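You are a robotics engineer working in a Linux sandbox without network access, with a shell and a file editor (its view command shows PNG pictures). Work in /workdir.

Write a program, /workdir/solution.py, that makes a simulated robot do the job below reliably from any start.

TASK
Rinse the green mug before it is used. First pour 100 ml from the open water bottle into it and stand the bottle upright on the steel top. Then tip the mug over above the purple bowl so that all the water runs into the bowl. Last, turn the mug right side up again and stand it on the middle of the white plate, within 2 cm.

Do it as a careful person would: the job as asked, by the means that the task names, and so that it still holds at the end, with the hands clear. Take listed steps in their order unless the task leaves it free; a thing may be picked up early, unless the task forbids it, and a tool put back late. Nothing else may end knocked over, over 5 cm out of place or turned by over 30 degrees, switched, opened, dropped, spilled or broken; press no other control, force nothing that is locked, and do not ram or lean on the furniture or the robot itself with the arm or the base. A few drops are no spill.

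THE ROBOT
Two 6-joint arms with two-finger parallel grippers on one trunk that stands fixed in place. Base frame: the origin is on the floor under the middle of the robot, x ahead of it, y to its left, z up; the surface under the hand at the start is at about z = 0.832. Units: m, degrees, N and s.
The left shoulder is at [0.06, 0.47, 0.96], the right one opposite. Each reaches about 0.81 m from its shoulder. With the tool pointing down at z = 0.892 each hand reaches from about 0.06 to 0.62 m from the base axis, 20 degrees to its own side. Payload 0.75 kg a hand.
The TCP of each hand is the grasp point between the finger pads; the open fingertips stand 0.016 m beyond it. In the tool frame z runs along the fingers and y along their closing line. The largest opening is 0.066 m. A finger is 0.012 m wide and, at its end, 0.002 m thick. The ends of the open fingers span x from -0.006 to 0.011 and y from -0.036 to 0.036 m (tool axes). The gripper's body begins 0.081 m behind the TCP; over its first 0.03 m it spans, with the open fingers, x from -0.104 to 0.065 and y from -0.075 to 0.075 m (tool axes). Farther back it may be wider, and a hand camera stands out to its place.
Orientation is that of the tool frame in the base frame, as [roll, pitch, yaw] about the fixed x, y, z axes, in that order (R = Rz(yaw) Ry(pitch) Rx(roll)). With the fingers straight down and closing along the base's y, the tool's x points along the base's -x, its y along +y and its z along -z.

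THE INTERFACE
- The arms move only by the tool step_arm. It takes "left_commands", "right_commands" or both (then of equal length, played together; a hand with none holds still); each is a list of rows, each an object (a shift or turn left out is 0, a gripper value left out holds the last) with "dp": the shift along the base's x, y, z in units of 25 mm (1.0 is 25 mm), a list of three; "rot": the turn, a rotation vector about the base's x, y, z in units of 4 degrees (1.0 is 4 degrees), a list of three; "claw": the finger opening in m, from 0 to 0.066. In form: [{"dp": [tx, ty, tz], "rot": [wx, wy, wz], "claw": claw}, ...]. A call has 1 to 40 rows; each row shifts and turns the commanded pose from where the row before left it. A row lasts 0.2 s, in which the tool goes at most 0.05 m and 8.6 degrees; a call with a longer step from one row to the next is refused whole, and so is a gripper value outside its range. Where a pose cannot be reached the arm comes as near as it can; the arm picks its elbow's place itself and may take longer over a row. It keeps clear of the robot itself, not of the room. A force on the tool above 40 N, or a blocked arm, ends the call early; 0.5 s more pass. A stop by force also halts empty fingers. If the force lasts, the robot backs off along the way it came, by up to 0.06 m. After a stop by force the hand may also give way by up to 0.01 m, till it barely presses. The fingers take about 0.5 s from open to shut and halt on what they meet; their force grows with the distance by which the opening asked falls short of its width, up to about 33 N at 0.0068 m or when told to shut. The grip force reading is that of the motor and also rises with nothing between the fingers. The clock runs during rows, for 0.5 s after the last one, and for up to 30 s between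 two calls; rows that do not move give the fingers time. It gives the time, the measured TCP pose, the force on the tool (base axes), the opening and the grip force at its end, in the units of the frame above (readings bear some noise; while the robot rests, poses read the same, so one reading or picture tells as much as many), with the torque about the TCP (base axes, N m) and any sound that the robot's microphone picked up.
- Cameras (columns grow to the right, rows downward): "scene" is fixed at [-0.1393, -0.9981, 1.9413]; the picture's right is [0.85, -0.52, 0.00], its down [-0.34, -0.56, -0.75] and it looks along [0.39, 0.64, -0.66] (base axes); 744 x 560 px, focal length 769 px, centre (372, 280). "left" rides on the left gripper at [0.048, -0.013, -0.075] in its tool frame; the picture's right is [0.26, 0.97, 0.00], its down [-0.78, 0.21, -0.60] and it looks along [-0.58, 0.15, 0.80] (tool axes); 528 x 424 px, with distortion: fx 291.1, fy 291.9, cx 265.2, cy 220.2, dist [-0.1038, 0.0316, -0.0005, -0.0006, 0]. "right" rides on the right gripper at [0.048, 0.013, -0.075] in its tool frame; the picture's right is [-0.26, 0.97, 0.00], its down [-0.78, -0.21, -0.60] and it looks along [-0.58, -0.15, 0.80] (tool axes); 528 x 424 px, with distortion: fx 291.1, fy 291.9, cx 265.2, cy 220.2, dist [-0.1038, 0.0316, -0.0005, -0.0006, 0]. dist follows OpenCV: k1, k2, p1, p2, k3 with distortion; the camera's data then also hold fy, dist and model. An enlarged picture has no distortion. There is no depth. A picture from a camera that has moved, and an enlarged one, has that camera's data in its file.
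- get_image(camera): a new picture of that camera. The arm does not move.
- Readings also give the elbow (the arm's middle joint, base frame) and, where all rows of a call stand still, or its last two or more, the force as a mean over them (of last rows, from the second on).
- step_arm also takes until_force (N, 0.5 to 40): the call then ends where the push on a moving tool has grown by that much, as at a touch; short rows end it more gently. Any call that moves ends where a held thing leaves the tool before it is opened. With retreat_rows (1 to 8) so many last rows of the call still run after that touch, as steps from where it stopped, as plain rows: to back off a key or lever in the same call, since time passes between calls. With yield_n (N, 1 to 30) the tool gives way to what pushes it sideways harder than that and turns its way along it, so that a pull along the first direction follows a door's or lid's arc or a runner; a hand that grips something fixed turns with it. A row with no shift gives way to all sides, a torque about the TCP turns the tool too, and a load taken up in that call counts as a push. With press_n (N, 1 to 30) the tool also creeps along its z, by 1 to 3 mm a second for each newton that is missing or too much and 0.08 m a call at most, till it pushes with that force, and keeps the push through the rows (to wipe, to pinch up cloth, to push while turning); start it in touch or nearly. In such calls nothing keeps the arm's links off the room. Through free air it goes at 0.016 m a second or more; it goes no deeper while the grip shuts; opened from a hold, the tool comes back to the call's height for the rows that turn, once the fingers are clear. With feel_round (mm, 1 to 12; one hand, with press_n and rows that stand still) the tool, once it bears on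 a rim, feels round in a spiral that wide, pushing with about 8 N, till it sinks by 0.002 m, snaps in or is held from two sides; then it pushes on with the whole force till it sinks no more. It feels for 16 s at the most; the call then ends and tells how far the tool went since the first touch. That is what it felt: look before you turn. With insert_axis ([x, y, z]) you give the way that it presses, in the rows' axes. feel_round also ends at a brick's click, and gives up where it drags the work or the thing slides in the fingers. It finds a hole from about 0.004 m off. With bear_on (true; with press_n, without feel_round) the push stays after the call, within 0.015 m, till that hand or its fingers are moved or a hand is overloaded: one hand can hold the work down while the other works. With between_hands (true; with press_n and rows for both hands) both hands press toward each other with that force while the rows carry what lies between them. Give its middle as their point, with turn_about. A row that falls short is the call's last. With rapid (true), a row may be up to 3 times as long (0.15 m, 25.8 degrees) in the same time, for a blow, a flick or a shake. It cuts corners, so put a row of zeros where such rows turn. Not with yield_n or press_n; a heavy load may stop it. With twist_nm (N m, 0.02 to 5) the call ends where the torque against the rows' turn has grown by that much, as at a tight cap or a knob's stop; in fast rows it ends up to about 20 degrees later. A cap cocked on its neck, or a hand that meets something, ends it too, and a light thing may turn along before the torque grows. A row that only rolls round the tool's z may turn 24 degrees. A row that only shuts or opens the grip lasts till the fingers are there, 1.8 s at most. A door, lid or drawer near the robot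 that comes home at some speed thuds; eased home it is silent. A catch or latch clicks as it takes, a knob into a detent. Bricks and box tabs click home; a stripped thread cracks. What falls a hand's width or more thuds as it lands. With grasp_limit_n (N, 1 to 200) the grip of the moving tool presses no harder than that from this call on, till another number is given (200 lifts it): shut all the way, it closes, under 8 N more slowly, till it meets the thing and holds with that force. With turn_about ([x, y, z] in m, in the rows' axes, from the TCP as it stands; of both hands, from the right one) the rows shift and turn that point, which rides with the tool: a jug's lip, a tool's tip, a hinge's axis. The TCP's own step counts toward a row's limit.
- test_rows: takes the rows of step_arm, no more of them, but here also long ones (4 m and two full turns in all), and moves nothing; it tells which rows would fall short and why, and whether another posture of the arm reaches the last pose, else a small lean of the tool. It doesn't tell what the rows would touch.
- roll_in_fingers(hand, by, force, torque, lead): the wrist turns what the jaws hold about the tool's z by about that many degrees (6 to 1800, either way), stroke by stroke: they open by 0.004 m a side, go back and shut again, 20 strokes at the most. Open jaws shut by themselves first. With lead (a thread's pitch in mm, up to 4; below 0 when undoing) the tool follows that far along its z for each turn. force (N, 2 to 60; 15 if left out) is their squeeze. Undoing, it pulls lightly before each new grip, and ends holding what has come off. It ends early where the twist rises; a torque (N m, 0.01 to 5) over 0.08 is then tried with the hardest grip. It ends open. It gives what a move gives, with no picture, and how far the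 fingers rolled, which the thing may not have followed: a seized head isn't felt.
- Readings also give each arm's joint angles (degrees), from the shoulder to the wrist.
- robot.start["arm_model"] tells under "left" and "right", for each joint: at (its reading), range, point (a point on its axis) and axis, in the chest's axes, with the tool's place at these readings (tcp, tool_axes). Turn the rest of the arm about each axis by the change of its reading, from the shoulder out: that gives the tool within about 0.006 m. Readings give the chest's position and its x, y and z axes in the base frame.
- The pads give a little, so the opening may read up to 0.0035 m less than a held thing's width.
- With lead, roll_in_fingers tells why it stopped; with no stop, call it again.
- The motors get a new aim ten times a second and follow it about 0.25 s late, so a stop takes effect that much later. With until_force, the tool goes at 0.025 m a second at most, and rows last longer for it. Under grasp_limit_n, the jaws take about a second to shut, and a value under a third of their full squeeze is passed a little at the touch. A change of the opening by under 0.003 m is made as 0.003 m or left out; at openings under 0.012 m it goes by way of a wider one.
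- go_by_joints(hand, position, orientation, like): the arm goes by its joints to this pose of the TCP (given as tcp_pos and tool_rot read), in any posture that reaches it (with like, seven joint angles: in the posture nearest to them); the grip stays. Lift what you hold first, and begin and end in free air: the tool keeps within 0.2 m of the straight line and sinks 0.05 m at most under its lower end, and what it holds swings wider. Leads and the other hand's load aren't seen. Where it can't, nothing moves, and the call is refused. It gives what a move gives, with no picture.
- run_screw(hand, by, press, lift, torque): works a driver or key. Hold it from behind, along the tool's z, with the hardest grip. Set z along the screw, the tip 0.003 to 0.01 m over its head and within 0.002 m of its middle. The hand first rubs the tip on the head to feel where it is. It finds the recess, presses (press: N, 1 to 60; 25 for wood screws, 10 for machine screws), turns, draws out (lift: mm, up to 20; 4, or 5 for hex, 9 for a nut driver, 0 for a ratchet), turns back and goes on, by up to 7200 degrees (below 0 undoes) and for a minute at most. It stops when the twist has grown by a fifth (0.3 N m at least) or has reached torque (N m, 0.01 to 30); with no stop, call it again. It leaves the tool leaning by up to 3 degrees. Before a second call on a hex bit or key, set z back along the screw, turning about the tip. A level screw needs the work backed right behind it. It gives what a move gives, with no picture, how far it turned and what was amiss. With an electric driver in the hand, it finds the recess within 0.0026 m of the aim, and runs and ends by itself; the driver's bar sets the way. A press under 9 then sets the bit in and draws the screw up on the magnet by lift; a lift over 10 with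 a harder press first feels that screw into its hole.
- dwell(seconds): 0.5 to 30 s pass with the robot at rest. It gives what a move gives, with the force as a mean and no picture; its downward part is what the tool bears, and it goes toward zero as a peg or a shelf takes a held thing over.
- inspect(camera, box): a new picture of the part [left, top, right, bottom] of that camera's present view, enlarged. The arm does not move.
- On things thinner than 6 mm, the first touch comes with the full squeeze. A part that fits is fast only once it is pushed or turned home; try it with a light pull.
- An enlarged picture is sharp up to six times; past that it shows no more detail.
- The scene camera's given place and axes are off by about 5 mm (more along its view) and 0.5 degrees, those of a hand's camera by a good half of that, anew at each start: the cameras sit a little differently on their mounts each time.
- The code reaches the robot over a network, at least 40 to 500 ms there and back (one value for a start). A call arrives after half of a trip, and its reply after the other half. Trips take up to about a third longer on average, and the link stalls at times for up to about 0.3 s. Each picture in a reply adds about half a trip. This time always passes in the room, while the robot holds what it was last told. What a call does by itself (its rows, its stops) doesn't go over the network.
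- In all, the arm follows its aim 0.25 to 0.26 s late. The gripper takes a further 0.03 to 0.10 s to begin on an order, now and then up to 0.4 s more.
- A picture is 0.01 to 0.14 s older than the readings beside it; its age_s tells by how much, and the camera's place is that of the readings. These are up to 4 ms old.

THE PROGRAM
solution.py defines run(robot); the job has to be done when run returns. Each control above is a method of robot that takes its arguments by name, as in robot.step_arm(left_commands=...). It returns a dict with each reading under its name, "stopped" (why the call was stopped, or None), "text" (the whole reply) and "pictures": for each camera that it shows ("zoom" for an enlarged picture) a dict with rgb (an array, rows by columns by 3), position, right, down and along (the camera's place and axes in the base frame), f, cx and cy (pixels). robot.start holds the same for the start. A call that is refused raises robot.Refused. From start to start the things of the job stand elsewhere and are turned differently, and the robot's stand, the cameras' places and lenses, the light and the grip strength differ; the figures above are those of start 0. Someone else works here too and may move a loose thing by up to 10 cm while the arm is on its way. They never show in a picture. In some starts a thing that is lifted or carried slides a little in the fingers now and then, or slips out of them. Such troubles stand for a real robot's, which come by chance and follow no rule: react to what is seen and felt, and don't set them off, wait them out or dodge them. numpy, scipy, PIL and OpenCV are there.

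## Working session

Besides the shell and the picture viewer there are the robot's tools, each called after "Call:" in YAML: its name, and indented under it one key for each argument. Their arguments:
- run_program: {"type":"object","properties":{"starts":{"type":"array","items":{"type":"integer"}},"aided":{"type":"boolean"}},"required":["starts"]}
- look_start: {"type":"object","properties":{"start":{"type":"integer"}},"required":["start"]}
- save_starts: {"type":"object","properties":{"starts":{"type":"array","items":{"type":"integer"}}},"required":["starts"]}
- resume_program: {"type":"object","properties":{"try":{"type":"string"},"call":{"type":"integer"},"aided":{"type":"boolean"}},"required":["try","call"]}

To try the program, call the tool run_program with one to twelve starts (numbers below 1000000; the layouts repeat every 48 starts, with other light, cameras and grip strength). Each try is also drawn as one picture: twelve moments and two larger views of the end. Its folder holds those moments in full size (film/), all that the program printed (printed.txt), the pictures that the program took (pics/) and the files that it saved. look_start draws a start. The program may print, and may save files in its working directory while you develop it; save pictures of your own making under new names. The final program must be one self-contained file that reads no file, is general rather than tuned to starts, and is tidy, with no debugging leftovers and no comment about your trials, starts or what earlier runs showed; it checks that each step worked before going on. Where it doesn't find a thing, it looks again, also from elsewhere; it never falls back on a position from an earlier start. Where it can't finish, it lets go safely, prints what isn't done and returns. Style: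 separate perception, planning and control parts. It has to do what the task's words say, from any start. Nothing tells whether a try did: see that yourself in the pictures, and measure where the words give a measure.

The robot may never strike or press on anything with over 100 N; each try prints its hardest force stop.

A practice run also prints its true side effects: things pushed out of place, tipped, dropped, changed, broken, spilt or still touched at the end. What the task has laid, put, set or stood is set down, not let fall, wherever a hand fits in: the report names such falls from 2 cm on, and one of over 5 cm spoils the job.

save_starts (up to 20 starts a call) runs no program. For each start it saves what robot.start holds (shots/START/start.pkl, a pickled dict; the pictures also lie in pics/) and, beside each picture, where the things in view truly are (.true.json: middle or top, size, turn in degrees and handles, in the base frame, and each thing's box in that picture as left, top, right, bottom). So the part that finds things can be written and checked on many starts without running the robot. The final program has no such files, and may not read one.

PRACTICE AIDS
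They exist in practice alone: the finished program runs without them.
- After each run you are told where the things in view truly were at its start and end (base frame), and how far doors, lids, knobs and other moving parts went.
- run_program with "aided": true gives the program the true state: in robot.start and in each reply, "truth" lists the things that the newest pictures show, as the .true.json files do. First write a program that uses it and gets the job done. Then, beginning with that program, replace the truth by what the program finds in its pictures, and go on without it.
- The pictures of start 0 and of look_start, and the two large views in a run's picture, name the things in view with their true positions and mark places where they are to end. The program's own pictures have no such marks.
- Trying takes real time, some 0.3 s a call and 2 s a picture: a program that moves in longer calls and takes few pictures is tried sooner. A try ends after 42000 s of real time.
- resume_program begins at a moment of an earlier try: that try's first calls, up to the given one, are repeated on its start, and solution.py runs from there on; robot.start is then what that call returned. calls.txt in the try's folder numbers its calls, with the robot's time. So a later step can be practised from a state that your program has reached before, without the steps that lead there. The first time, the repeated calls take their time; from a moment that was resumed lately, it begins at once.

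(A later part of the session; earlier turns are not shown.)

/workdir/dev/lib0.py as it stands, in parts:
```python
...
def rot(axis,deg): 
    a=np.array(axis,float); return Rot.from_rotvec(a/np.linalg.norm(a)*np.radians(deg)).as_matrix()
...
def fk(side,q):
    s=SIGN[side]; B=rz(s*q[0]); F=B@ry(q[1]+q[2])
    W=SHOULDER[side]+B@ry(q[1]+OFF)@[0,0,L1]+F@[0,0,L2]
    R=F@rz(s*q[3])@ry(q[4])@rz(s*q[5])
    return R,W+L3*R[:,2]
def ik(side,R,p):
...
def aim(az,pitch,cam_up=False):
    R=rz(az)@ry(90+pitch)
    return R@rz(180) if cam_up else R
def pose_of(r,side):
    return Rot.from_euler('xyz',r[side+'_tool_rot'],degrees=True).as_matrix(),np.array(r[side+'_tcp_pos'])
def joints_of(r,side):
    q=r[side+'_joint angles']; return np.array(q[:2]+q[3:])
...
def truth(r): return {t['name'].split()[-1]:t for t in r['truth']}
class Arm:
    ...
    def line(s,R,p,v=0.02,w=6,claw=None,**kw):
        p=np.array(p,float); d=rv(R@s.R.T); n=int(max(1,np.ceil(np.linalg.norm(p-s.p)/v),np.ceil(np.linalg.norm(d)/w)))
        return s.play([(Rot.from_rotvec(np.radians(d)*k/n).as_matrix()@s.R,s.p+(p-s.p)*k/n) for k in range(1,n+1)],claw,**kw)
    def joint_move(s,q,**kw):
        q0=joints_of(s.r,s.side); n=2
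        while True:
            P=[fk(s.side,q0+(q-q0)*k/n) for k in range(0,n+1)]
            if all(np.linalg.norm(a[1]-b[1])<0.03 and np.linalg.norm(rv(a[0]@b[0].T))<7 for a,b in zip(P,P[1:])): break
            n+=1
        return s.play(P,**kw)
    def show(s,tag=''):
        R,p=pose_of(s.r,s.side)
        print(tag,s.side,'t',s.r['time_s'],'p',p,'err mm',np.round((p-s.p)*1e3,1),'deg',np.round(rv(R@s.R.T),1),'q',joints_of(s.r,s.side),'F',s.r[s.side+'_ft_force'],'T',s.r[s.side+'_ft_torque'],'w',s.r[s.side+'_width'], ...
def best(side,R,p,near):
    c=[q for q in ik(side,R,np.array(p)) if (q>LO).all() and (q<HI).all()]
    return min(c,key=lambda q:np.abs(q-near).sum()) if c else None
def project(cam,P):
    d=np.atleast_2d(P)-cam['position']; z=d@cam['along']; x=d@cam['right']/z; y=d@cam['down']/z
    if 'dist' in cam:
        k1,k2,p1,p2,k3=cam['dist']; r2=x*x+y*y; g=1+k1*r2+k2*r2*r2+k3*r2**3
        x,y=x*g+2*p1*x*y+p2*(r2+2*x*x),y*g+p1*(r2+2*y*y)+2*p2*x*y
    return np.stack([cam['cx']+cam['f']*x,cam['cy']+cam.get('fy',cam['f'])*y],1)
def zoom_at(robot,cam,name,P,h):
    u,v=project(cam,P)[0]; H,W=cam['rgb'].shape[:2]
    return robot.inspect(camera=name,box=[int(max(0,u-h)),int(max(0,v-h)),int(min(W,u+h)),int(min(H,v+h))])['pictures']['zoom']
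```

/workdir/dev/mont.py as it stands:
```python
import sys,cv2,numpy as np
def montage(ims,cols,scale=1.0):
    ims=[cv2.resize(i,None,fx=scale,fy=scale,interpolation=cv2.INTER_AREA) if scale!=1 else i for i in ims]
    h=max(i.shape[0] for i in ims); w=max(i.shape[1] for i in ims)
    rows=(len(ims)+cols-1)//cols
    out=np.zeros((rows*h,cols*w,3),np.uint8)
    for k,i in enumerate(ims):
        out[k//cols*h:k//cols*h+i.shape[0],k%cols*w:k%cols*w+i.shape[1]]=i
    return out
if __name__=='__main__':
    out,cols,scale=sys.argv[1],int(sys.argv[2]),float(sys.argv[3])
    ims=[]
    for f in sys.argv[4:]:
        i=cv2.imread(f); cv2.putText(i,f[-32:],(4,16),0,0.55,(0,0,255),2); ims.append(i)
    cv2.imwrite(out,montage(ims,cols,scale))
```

View /workdir/dev/m1.png

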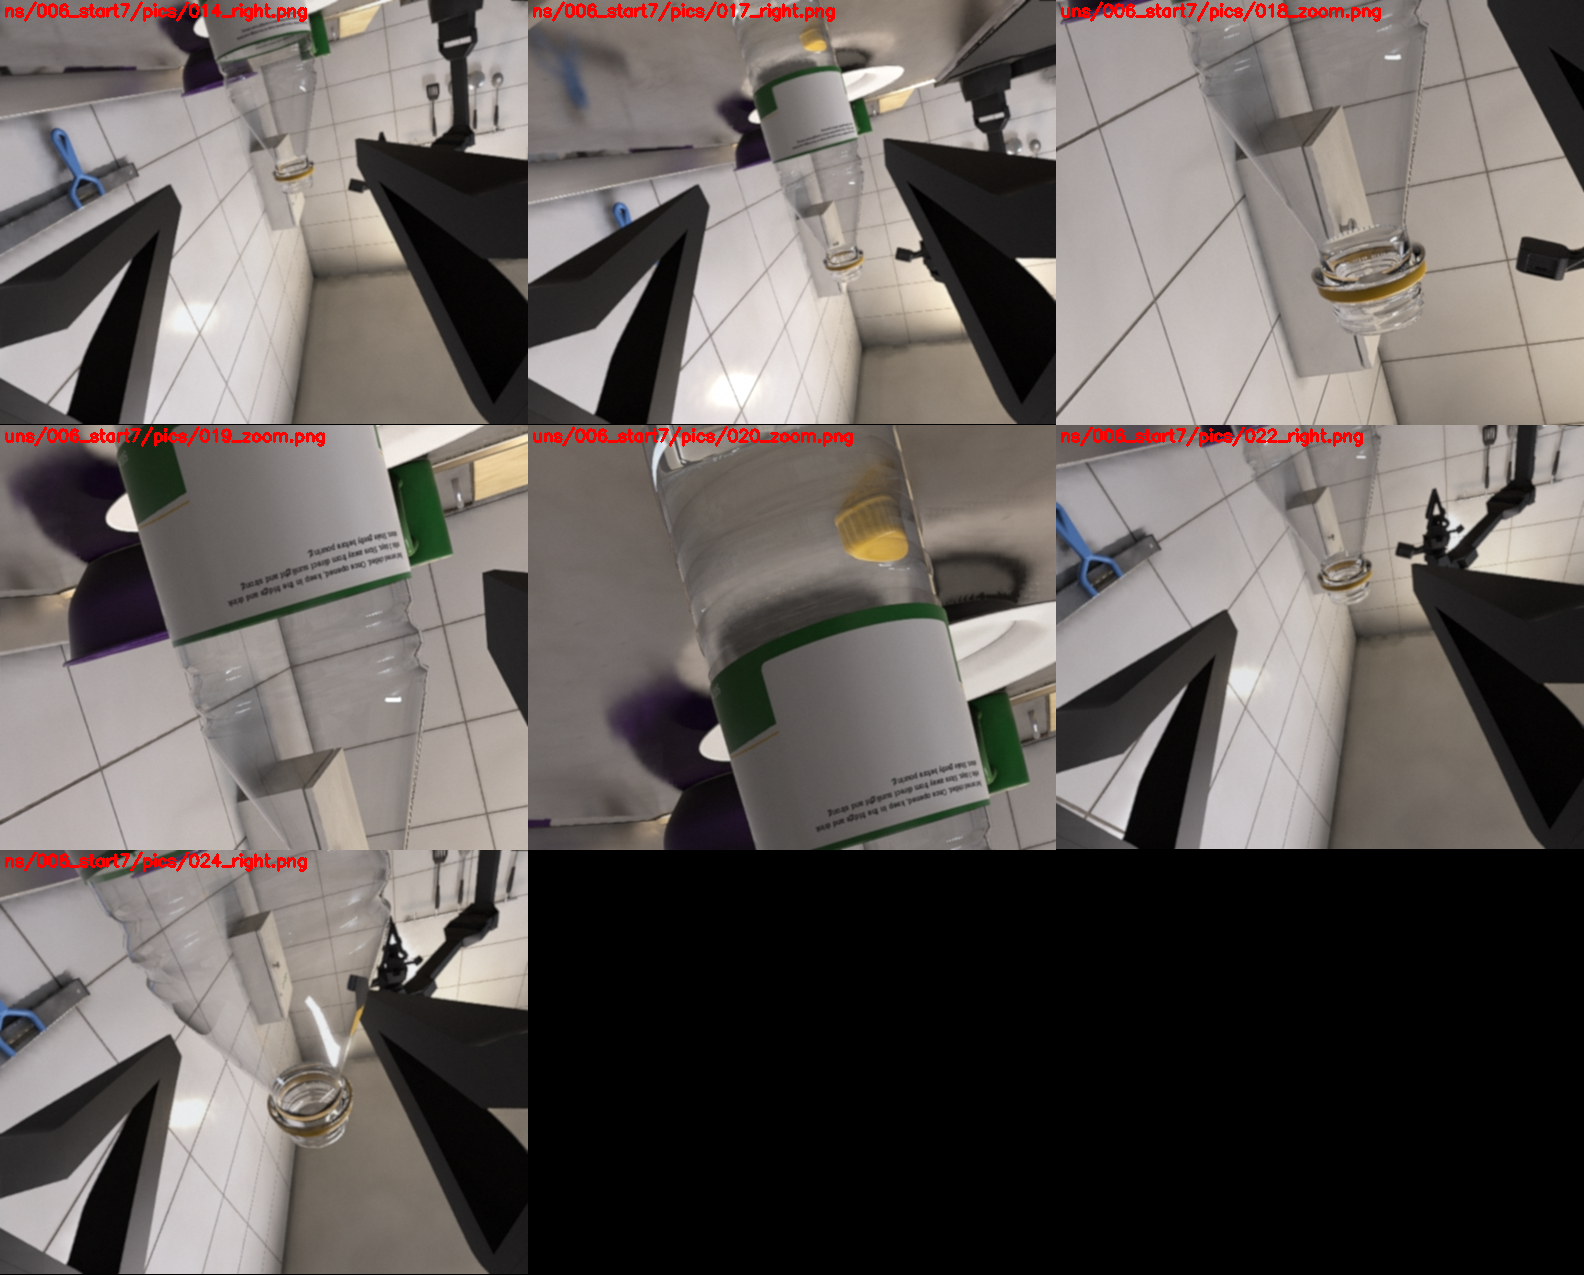

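```bash
cd /workdir; P=runs/006_start7/pics; python3 dev/mont.py dev/m1.png 3 0.85 $P/025_zoom.png $P/029_zoom.png $P/032_zoom.png $P/028_left.png $P/031_left.png
```

```text
(no output)
```

View /workdir/dev/m1.png

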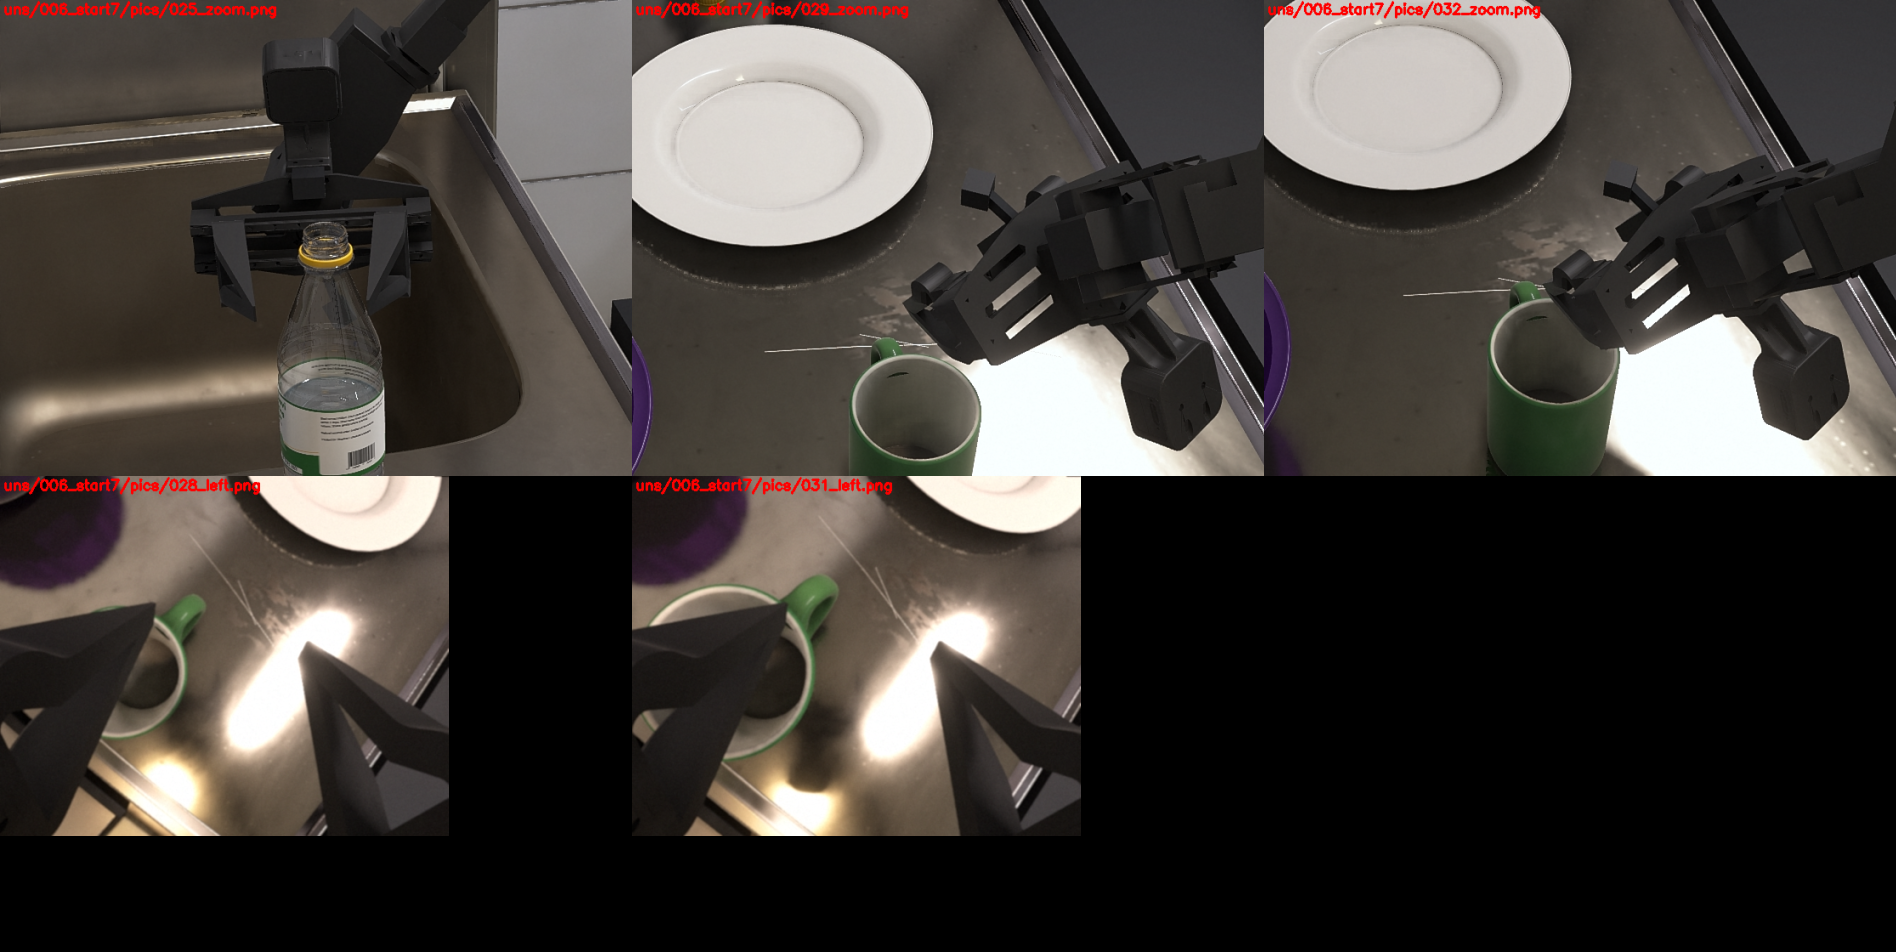

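```bash
cd /workdir; cat > dev/tools.py <<'E'
import json,cv2,numpy as np,sys
sys.path.insert(0,'/workdir/dev')
from lib0 import project
from mont import montage
def load(f):
    c=json.load(open(f[:-4]+'.json')); c={k:(np.array(v) if isinstance(v,list) else v) for k,v in c.items()}
    c['rgb']=cv2.imread(f)[:,:,::-1].copy(); return c
def facing(c,foot,hw=0.05,z0=-0.02,z1=0.23,res=0.00025):
    foot=np.array(foot,float); d=foot-c['position']; d[2]=0; d/=np.linalg.norm(d); s=np.array([d[1],-d[0],0])
    U,Z=np.meshgrid(np.arange(-hw,hw,res),np.arange(z1,z0,-res))
    P=foot+U[...,None]*s+Z[...,None]*np.array([0,0,1.]); uv=project(c,P.reshape(-1,3)).reshape(*U.shape,2).astype(np.float32)
    im=cv2.remap(c['rgb'][:,:,::-1].copy(),uv[...,0]-.5,uv[...,1]-.5,cv2.INTER_CUBIC)
    for z in np.arange(0,z1,0.01):
        v=int((z1-z)/res); cv2.line(im,(0,v),(25,v),(0,0,255),1); cv2.line(im,(im.shape[1]-25,v),(im.shape[1],v),(0,0,255),1);cv2.putText(im,'%d'%round(z*1000),(2,v-2),0,0.4,(0,255,255),1)
    for u in np.arange(-hw,hw,0.01):
        for z in np.arange(0,z1,0.01): cv2.circle(im,(int(round((u+hw)/res)),int((z1-z)/res)),1,(0,0,255),-1)
    return im
E
python3 - <<'E'
import sys; sys.path.insert(0,'dev')
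from tools import *
f=[0.439,-0.342,0.832]
ims=[facing(load(p),f) for p in ['runs/005_start7/pics/001_zoom.png','runs/006_start7/pics/017_right.png','runs/006_start7/pics/019_zoom.png','runs/006_start7/pics/018_zoom.png']]
cv2.imwrite('dev/m1.png',montage(ims,4))
E
```

```text
(no output)
```

View /workdir/dev/m1.png

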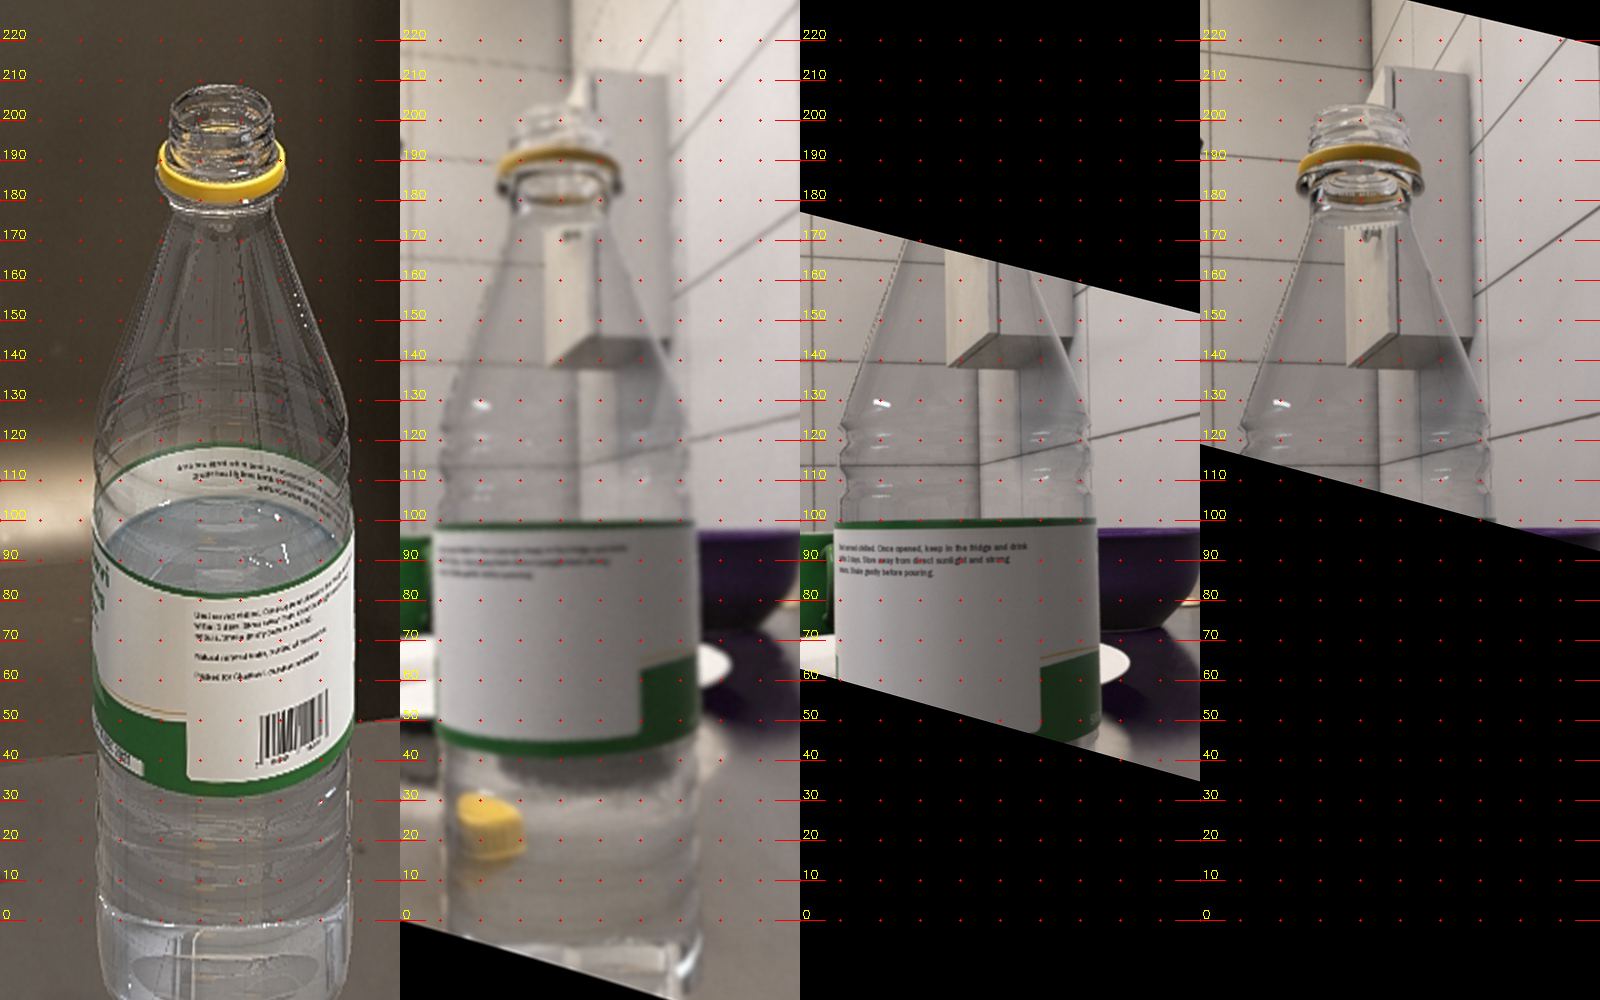

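```bash
cd /workdir; cat > dev/e2.py <<'E'
def hd(a): return np.array([np.cos(np.radians(a)),np.sin(np.radians(a)),0])
def tr(robot,*names):
    r=robot.get_image(camera='scene'); T=truth(r)
    for n in names: print('   truth',{k:v for k,v in T.get(n,{}).items() if k not in('size','box')})
    return r['pictures']['scene']
def settle(a,R,p,n=2):
    for k in range(n):
        Rm,pm=pose_of(a.r,a.side); a.line(R@Rm.T@a.R,a.p+(p-pm))
def run(robot):
    T=truth(robot.start); Rr=Arm(robot,'right'); Ll=Arm(robot,'left'); up=np.array([0,0,1.])
    b=np.array(T['bottle']['centre']); m=np.array(T['mug']['centre']); sc=robot.start['pictures']['scene']
    A=-75; R=aim(A,45,True)
    g=np.array([m[0],m[1],0.927-0.010])-0.037*hd(A+90)-0.003*hd(A)
    Ll.joint_move(best('left',R,g+0.07*up,joints_of(Ll.r,'left')),claw=0.036); Ll.show()
    Ll.line(R,g,v=0.01); settle(Ll,R,g); Ll.show('at rim'); robot.get_image(camera='left')
    Ll.line(Ll.R,Ll.p,claw=0.0); Ll.show('shut'); tr(robot,'mug'); robot.get_image(camera='left')
    Ll.line(R,g+0.06*up,v=0.01); Ll.show('lift'); tr(robot,'mug'); robot.get_image(camera='left'); zoom_at(robot,sc,'scene',g+0.04*up,70)
    M=np.array([0.36,0.06,1.0]); A2=-70; R=aim(A2,45,True)
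    Ll.line(R,M-0.037*hd(A2+90)-0.003*hd(A2)-0.01*up); Ll.show('pour place'); tr(robot,'mug'); robot.get_image(camera='left')
    A=60; R=aim(A,0); d=R[:,2]
    p=np.array([b[0],b[1],1.08])-0.1*d
    Rr.joint_move(best('right',R,p,joints_of(Rr.r,'right'))); Rr.show()
    Rr.line(R,np.array([b[0],b[1],1.0])-0.07*d); Rr.line(R,np.array([b[0],b[1],1.0])); settle(Rr,R,np.array([b[0],b[1],1.0]));Rr.show(); robot.get_image(camera='right')
    Rr.line(Rr.R,Rr.p-0.05*up,v=0.005); Rr.show('down'); tr(robot,'bottle'); robot.get_image(camera='right')
    Rr.line(Rr.R,Rr.p,claw=0.0,grasp_limit_n=200); Rr.show('shut'); tr(robot,'bottle'); robot.get_image(camera='right')
    Rr.line(R,Rr.p+0.06*up,v=0.01); Rr.show('lift'); tr(robot,'bottle'); robot.get_image(camera='right')
    pickle.dump([(a.R,a.p) for a in (Ll,Rr)],open('state.pkl','wb')); print([(a.R.tolist(),a.p.tolist()) for a in (Ll,Rr)])
    import os; print(os.getcwd(),os.listdir('.'))
E
cat dev/lib0.py dev/e2.py > solution.py
```

```text
(no output)
```

Call:
run_program:
  starts: [7]
  aided: true

```text
start 7: the program ran to its end; ended at 34 s after 30 calls; force stops 0; side effects: water is still touched; mug is still touched; picture: runs/007_start7/film.png
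truly, at the start (base frame, m): sparkling water bottle middle [0.439, -0.342, 0.938], turned 85.0 degrees; mug middle [0.449, 0.295, 0.879], turned -90.0 degrees; steel draining top top [0.54, -0.01, 0.832], turned -90.0 degrees; purple mixing bowl middle [0.723, 0.259, 0.879], turned 9.0 degrees; dinner plate middle [0.468, -0.03, 0.844], turned -90.0 degrees; lid middle [0.48, -0.25, 0.838], turned -90.0 degrees
truly, at the end (base frame, m): sparkling water bottle middle [0.446, -0.351, 0.982], turned 87.0 degrees; mug middle [0.346, 0.042, 0.949], turned -100.0 degrees; steel draining top top [0.54, -0.01, 0.832], turned -90.0 degrees; purple mixing bowl middle [0.723, 0.259, 0.879], turned 9.0 degrees; dinner plate middle [0.468, -0.03, 0.844], turned -90.0 degrees; lid middle [0.48, -0.25, 0.838], turned -90.0 degrees; tap spout middle [0.733, -0.669, 1.132], turned to 0.0 degrees (shut 0.0, open -50.0)
truly, parts that move: tap spout turns from 0 (shut) to -50 (open) degrees: 0 at the start, 0 to 0 on the way, 0 at the end
[  8.4   0.6 120.1  51.5  54.3  85.2] F [2.1, -1.7, -13.1] T [-0.04, -0.17, 0.28] w 0.0083 32.7
   truth {'name': 'mug', 'centre': [0.427, 0.277, 0.916], 'yaw': -104.0, 'tilt': 9, 'foot_top_z': [0.86, 0.972], 'handles': [[0.415, 0.227, 0.932]]}
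pour place left t 16.4 p [0.3205 0.0572 0.9839] err mm [-3.7  7.  -6.1] deg [2.4 1.3 0.4] q [ 53.1   4.7 109.4  25.8  27.1 144.6] F [-9.5, 13.3, -3.1] T [0.19, 0.44, -0.11] w 0.0083 33.4
   truth {'name': 'mug', 'centre': [0.346, 0.042, 0.948], 'yaw': -100.0, 'tilt': 10, 'foot_top_z': [0.889, 1.008], 'handles': [[0.337, -0.009, 0.965]]}
 right t 22.2 p [ 0.387  -0.4267  1.0827] err mm [-2.   1.9  2.7] deg [ 0.  -0.1  0.8] q [ -29.7   -6.3  133.7   89.7   90.5 -127.6] F [1.9, -1.7, 6.1] T [0.16, -0.07, 0.42] w 0.0659 0.0
 right t 26.9 p [ 0.4402 -0.3414  1.    ] err mm [-3.9  2.3 -0.5] deg [0.9 0.4 0.4] q [  -9.    10.1  134.8  107.6   78.2 -146.8] F [-8.7, 1.4, 3.1] T [0.1, 0.02, -0.01] w 0.0659 0.1
down right t 29.9 p [ 0.4435 -0.3419  0.9532] err mm [-0.6  1.8  2.7] deg [0.3 0.  0.2] q [  -8.9   19.3  134.8  109.3   80.8 -156.2] F [4.0, 0.9, 7.1] T [-0.37, 0.22, -0.06] w 0.0659 0.0
   truth {'name': 'sparkling water bottle', 'centre': [0.448, -0.349, 0.94], 'yaw': 85.0, 'tilt': 6, 'foot_top_z': [0.83, 1.051]}
shut right t 31.5 p [ 0.443  -0.3423  0.953 ] err mm [-1.1  1.4  2.5] deg [ 0.6 -0.   0.3] q [  -9.1   19.5  134.8  109.2   81.2 -156.4] F [-4.1, 0.9, 6.1] T [0.2, -0.11, 0.05] w 0.0504 27.0
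   truth {'name': 'sparkling water bottle', 'centre': [0.449, -0.351, 0.94], 'yaw': 85.0, 'tilt': 7, 'foot_top_z': [0.829, 1.051]}
lift right t 33.9 p [ 0.4405 -0.3424  0.9957] err mm [ -3.6   1.3 -14.8] deg [0.4 2.6 0.3] q [  -9.3   10.5  134.4  106.3   77.7 -144.1] F [-2.5, 0.7, -15.4] T [0.39, -0.2, 0.11] w 0.0436 26.7
   truth {'name': 'sparkling water bottle', 'centre': [0.446, -0.351, 0.982], 'yaw': 87.0, 'tilt': 6, 'foot_top_z': [0.871, 1.092]}
[([[0.24184476264797541, -0.9396926207859084, 0.24184476264797536], [-0.6644630243886749, -0.34202014332566893, -0.6644630243886752], [0.7071067811865479, 1.7579029588177697e-17, -0.7071067811865478]], [0.3242053126009444, 0.05016433255930797, 0.99]), ([[1.6243923097726782e-17, -0.8660254037844384, 0.5000000000000002], [2.306951678598234e-16, 0.5, 0.8660254037844383], [-0.9999999999999999, -1.0364427206522539e-16, 2.379948922937879e-16]], [0.4441, -0.3437000000000001, 1.0105000000000002])]
/workdir/runs/007_start7 ['state.pkl', '.link', 'solution.py', 'printed.txt', 'pics']
```

```bash
cd /workdir; P=runs/007_start7/pics; head -7 runs/007_start7/printed.txt; python3 dev/mont.py dev/m1.png 3 1 $(ls $P/*left.png $P/*zoom.png $P/*right.png| grep -v 000_ | sort); cat runs/007_start7/calls.txt | tr '\n' ';'
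```

```text
 left t 4.8 p [0.4104 0.2892 0.9921] err mm [-2.1  0.9  5.1] deg [ 1.  -0.5 -0.6] q [  8.5  -2.7 117.7  50.1  56.2  86.6] F [0.7, 0.2, 6.7] T [0.05, 0.19, -0.31] w 0.036 0.1
at rim left t 8.8 p [0.4161 0.2907 0.9226] err mm [ 7.7  6.5 20.4] deg [ 0.6 -3.4  1.4] q [  7.8   5.3 124.2  61.5  47.7  70.4] F [-6.8, 6.5, 23.6] T [1.11, -0.44, 0.18] w 0.0364 1.1
shut left t 10.0 p [0.4161 0.2894 0.9217] err mm [ 7.7  5.2 19.5] deg [ 0.4 -3.2  1.3] q [  7.8   5.5 124.2  61.8  47.7  70.1] F [-5.4, 4.8, 22.2] T [1.31, -0.37, 0.22] w 0.0126 32.9
   truth {'name': 'mug', 'centre': [0.436, 0.282, 0.882], 'yaw': -94.0, 'tilt': 5, 'foot_top_z': [0.831, 0.934], 'handles': [[0.432, 0.229, 0.891]]}
lift left t 12.6 p [0.4069 0.2907 0.9597] err mm [ -5.6   2.4 -17.3] deg [1.5 3.1 0.4] q [  8.4   0.6 120.1  51.5  54.3  85.2] F [2.1, -1.7, -13.1] T [-0.04, -0.17, 0.28] w 0.0083 32.7
   truth {'name': 'mug', 'centre': [0.427, 0.277, 0.916], 'yaw': -104.0, 'tilt': 9, 'foot_top_z': [0.86, 0.972], 'handles': [[0.415, 0.227, 0.932]]}
pour place left t 16.4 p [0.3205 0.0572 0.9839] err mm [-3.7  7.  -6.1] deg [2.4 1.3 0.4] q [ 53.1   4.7 109.4  25.8  27.1 144.6] F [-9.5, 13.3, -3.1] T [0.19, 0.44, -0.11] w 0.0083 33.4
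1 4.8 s step_arm;2 7.0 s step_arm;3 8.0 s step_arm;4 8.8 s step_arm;5 8.9 s get_image;6 10.0 s step_arm;7 10.1 s get_image;8 10.3 s get_image;9 12.6 s step_arm;10 12.7 s get_image;11 12.9 s get_image;12 13.1 s inspect;13 16.4 s step_arm;14 16.5 s get_image;15 16.7 s get_image;16 22.2 s step_arm;17 23.8 s step_arm;18 25.3 s step_arm;19 26.1 s step_arm;20 26.9 s step_arm;21 27.0 s get_image;22 29.9 s step_arm;23 30.0 s get_image;24 30.2 s get_image;25 31.5 s step_arm;26 31.6 s get_image;27 31.8 s get_image;28 33.9 s step_arm;29 34.0 s get_image;30 34.2 s get_image;
```

View /workdir/dev/m1.png

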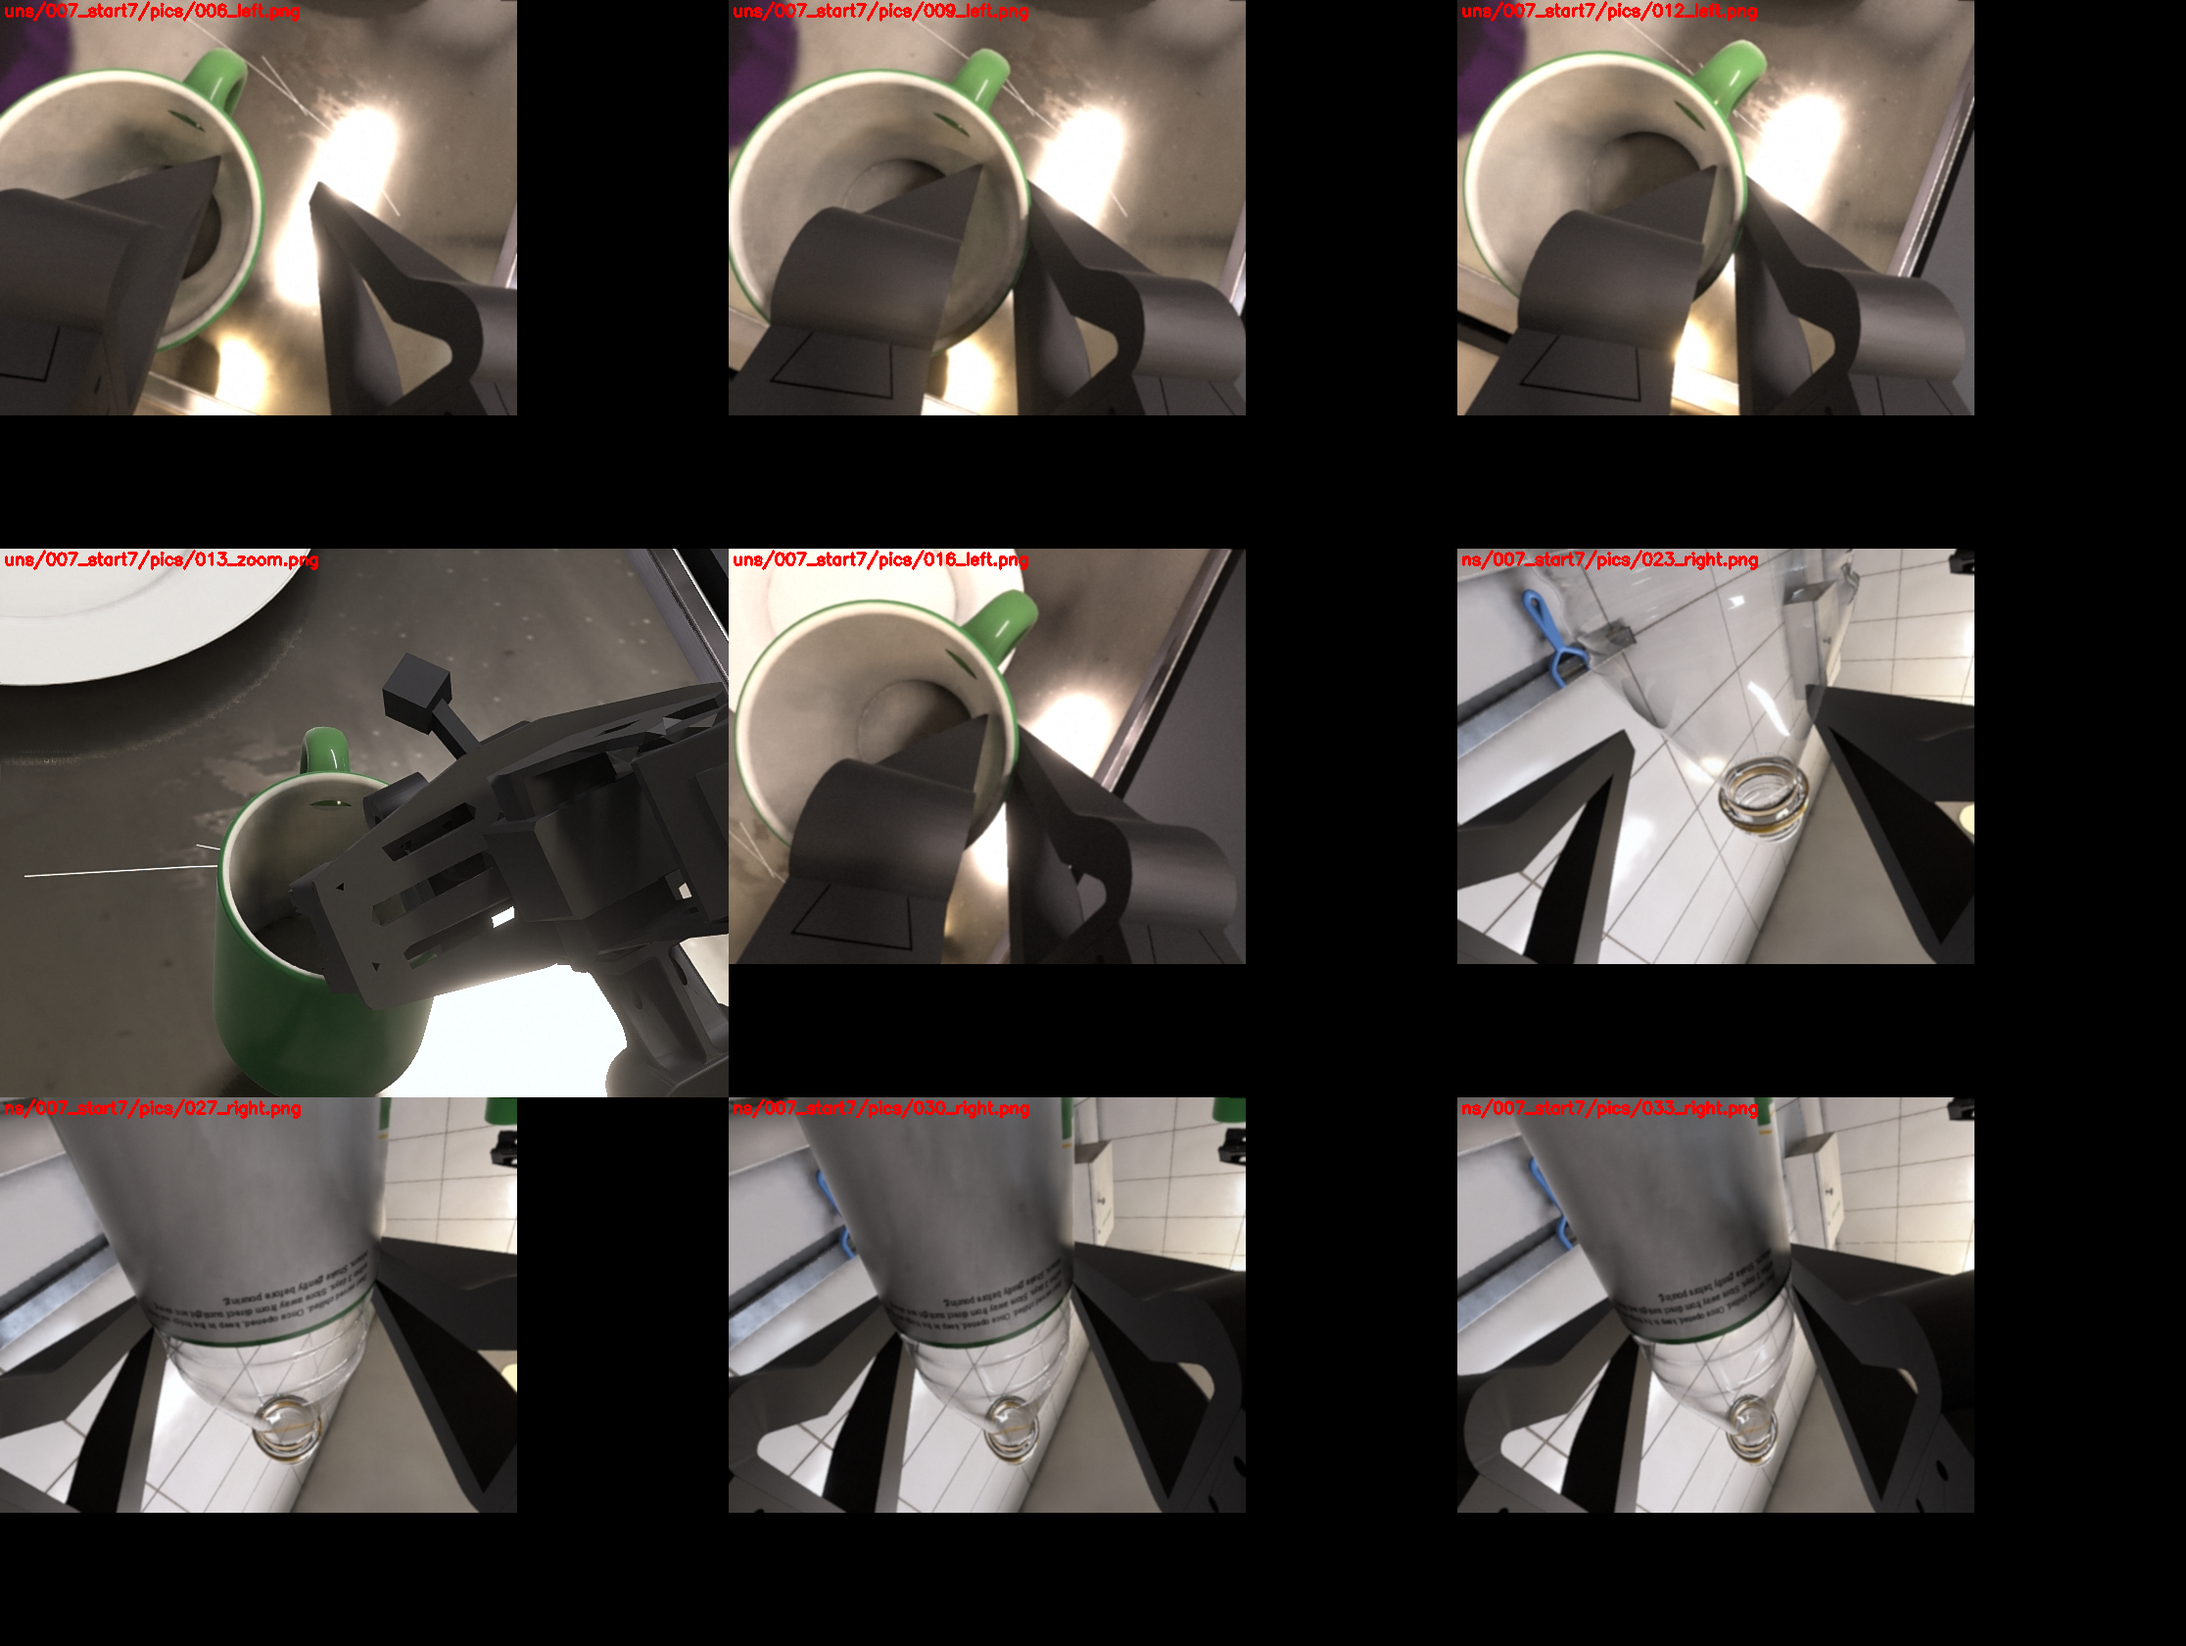

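```bash
cd /workdir; cat >> dev/lib0.py <<'E'
def hd(a): return np.array([np.cos(np.radians(a)),np.sin(np.radians(a)),0])
up=np.array([0,0,1.])
def tr(robot,*names):
    r=robot.get_image(camera='scene'); T=truth(r)
    for n in names: print('   truth',{k:v for k,v in T.get(n,{}).items() if k not in('size','box')})
    return T
def settle(a,R,p,n=2):
    for k in range(n):
        Rm,pm=pose_of(a.r,a.side); a.line(R@Rm.T@a.R,a.p+(p-pm))
E
cat > dev/e3.py <<'E'
def run(robot):
    Rr=Arm(robot,'right'); Ll=Arm(robot,'left') if 0 else None
E
cat > dev/e3.py <<'E'
def run(robot):
    robot.start=robot.dwell(seconds=0.5)
    Rr=Arm(robot,'right'); Ll=Arm(robot,'left')
    Rr.line(Rr.R,Rr.p,claw=0.0,grasp_limit_n=8); Rr.show('shut'); Rr.r=robot.dwell(seconds=1); Rr.show()
    Rr.line(aim(60,0),Rr.p+0.12*up,v=0.01); Rr.show('lift'); tr(robot,'bottle')
    H=55; U=H+90; lip=np.array([0.352,0.046,1.03])-0.010*hd(U)-np.array([0.008,-0.006,-0.01])
    def pose(t,extra=0):
        R=rot(hd(H),-t)@aim(H,0); loc=np.array([-0.092,0.012,0])
        return R,lip+up*(extra+0.035*max(0,(85-t))/30)-R@loc
    R,p=pose(40); Rr.line(aim(H,0),p-0.08*hd(U)); Rr.show(); Rr.line(R,p); Rr.show(); tr(robot,'bottle','mug'); robot.get_image(camera='left')
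    box=[0,20,330,285]
    for t in [60,70,74,78,80,82,84,86,88,90,92]:
        Rr.line(*pose(t),w=2); Rr.show(str(t)); robot.inspect(camera='left',box=box); robot.dwell(seconds=2); T=tr(robot,'bottle'); robot.inspect(camera='left',box=box)
    sc=robot.get_image(camera='scene')['pictures']['scene']; zoom_at(robot,sc,'scene',lip,80); robot.get_image(camera='right')
    Rr.line(*pose(50),w=4); robot.inspect(camera='left',box=box); Rr.show(); print(Rr.r['text'][-300:])
E
cat dev/lib0.py dev/e3.py > solution.py
```

```text
(no output)
```

Call:
resume_program:
  try: "007_start7"
  call: 24
  aided: true

```text
start 7: the program ran to its end; ended at 95 s after 69 calls; force stops 0; side effects: water is still touched; mug is still touched; picture: runs/008_start7/film.png
truly, at the start (base frame, m): sparkling water bottle middle [0.439, -0.342, 0.938], turned 85.0 degrees; mug middle [0.449, 0.295, 0.879], turned -90.0 degrees; steel draining top top [0.54, -0.01, 0.832], turned -90.0 degrees; purple mixing bowl middle [0.723, 0.259, 0.879], turned 9.0 degrees; dinner plate middle [0.468, -0.03, 0.844], turned -90.0 degrees; lid middle [0.48, -0.25, 0.838], turned -90.0 degrees
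truly, at the end (base frame, m): sparkling water bottle middle [0.482, -0.045, 1.006], turned 88.0 degrees; mug middle [0.346, 0.041, 0.949], turned -100.0 degrees; steel draining top top [0.54, -0.01, 0.832], turned -90.0 degrees; purple mixing bowl middle [0.723, 0.259, 0.879], turned 9.0 degrees; dinner plate middle [0.468, -0.03, 0.844], turned -90.0 degrees; lid middle [0.48, -0.25, 0.838], turned -90.0 degrees; blue peeler middle [0.877, -0.148, 0.995], turned -90.0 degrees
truly, parts that move: tap spout turns from 0 (shut) to -50 (open) degrees: 0 at the start, 0 to 0 on the way, 0 at the end
': 84.0, 'tilt': 25, 'foot_top_z': [0.886, 1.117]}
82 right t 67.2 p [ 0.4829 -0.0428  1.0199] err mm [ 54.7 -35.9 -22.7] deg [24.5 49.4  1.4] q [  38.3   22.   103.3  140.4   34.9 -175.6] F [-6.0, -7.0, -8.5] T [0.42, -0.04, 0.19] w 0.0572 6.4
   truth {'name': 'sparkling water bottle', 'centre': [0.5, -0.06, 1.002], 'yaw': 84.0, 'tilt': 25, 'foot_top_z': [0.886, 1.117]}
84 right t 71.5 p [ 0.4834 -0.0417  1.0189] err mm [ 55.2 -34.8 -24.6] deg [23.6 50.1  1.3] q [  38.2   22.   102.8  138.1   34.  -175.3] F [-6.0, -4.7, -9.4] T [0.49, -0.04, 0.15] w 0.0569 6.5
   truth {'name': 'sparkling water bottle', 'centre': [0.501, -0.06, 1.001], 'yaw': 84.0, 'tilt': 27, 'foot_top_z': [0.886, 1.117]}
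86 right t 75.6 p [ 0.485  -0.0431  1.0196] err mm [ 56.9 -36.2 -26. ] deg [23.9 51.2  1.3] q [  37.9   22.   102.4  136.7   33.8 -175. ] F [-4.1, -5.5, -9.8] T [0.46, -0.03, 0.19] w 0.0569 7.0
   truth {'name': 'sparkling water bottle', 'centre': [0.502, -0.061, 1.002], 'yaw': 85.0, 'tilt': 28, 'foot_top_z': [0.887, 1.117]}
88 right t 79.6 p [ 0.4851 -0.0421  1.0199] err mm [ 57.2 -35.4 -28.9] deg [23.6 52.1  1.4] q [  37.8   22.   102.   134.9   33.3 -174.9] F [-3.4, -3.0, -11.9] T [0.47, -0.01, 0.21] w 0.0569 6.8
   truth {'name': 'sparkling water bottle', 'centre': [0.503, -0.06, 1.002], 'yaw': 85.0, 'tilt': 30, 'foot_top_z': [0.888, 1.117]}
90 right t 83.6 p [ 0.4869 -0.0421  1.019 ] err mm [ 59.3 -35.6 -33. ] deg [23.1 52.8  0.6] q [  37.8   22.   101.4  133.4   31.9 -174.9] F [-1.2, -1.9, -14.2] T [0.45, 0.01, 0.21] w 0.0569 6.2
   truth {'name': 'sparkling water bottle', 'centre': [0.505, -0.061, 1.002], 'yaw': 85.0, 'tilt': 31, 'foot_top_z': [0.888, 1.116]}
92 right t 87.8 p [ 0.4869 -0.042   1.0192] err mm [ 59.7 -35.8 -36. ] deg [23.2 53.8  0.7] q [  37.7   21.9  101.1  132.2   31.8 -174.9] F [-0.5, 0.1, -13.7] T [0.17, 0.11, -0.03] w 0.0569 6.6
   truth {'name': 'sparkling water bottle', 'centre': [0.505, -0.061, 1.003], 'yaw': 85.0, 'tilt': 32, 'foot_top_z': [0.888, 1.117]}
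 right t 94.3 p [ 0.4766 -0.0351  1.0282] err mm [ 60.4 -36.5  -2.7] deg [27.4 47.9  6. ] q [  38.5   23.2  103.3  142.2   41.2 -145.3] F [4.2, 2.8, 4.2] T [-0.45, 0.04, -0.14] w 0.0569 5.8
ht_grip_force: 5.8
right_joint angles: [38.5, 23.2, 0.0, 103.3, 142.2, 41.2, -145.3]
right_elbow: [0.1949, -0.3621, 1.2122]
right joints allow a turn about the tool's z of: [320.0, -30.0]
chest position: [0.0002, -0.0001, 0.9601]
chest axes: [[1.0, 0.0, -0.0001], [0.0, 1.0, 0.0], [0.0001, 0.0, 1.0]]
```

```bash
cd /workdir; cat >> dev/lib0.py <<'E'
def goj(a,q):
    R,p=fk(a.side,q)
    a.r=a.robot.go_by_joints(hand=a.side,position=list(map(float,p)),orientation=list(map(float,Rot.from_matrix(R).as_euler('xyz',degrees=True))),like=list(map(float,np.insert(q,2,0))))
    a.R,a.p=R,p
E
cat > dev/e3.py <<'E'
def run(robot):
    robot.start=robot.dwell(seconds=0.5); T=tr(robot)
    Rr=Arm(robot,'right'); Ll=Arm(robot,'left'); b=np.array(T['bottle']['centre'])
    A=60; R=aim(A,0); d=R[:,2]
    p=np.array([b[0],b[1],1.12])-0.1*d
    goj(Rr,ik('right',R,p)[1]); Rr.show()
    Rr.line(R,np.array([b[0],b[1],1.0])-0.07*d); Rr.line(R,np.array([b[0],b[1],1.0])); settle(Rr,R,np.array([b[0],b[1],1.0]));Rr.show(); robot.get_image(camera='right')
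    Rr.line(Rr.R,Rr.p-0.055*up,v=0.005); Rr.show('down'); tr(robot,'bottle')
    Rr.line(Rr.R,Rr.p,claw=0.0,grasp_limit_n=8); Rr.show('shut'); Rr.r=robot.dwell(seconds=1); Rr.show()
    Rr.line(aim(60,0),Rr.p+0.12*up,v=0.01); Rr.show('lift'); tr(robot,'bottle')
    H=55; U=H+90; lip=np.array([0.352,0.046,1.03])-0.010*hd(U)+0.01*up
    def pose(t,extra=0):
        R=rot(hd(H),-t)@aim(H,0); loc=np.array([-0.097,0.012,0])
        return R,lip+up*(extra+0.035*max(0,(85-t))/30)-R@loc
    R,p=pose(40); Rr.line(aim(H,0),p-0.08*hd(U)); Rr.show(); Rr.line(R,p); Rr.show(); tr(robot,'bottle','mug'); robot.get_image(camera='left')
    box=[0,20,330,285]
    for t in [60,70,76,80,82,84,86,88,90,92]:
        Rr.line(*pose(t),w=2); Rr.show(str(t)); robot.inspect(camera='left',box=box); robot.dwell(seconds=2); T=tr(robot,'bottle'); robot.inspect(camera='left',box=box)
    sc=robot.get_image(camera='scene')['pictures']['scene']; zoom_at(robot,sc,'scene',lip,80); robot.get_image(camera='right')
    Rr.line(*pose(50),w=4); robot.inspect(camera='left',box=box); Rr.show()
E
cat dev/lib0.py dev/e3.py > solution.py
```

```text
(no output)
```

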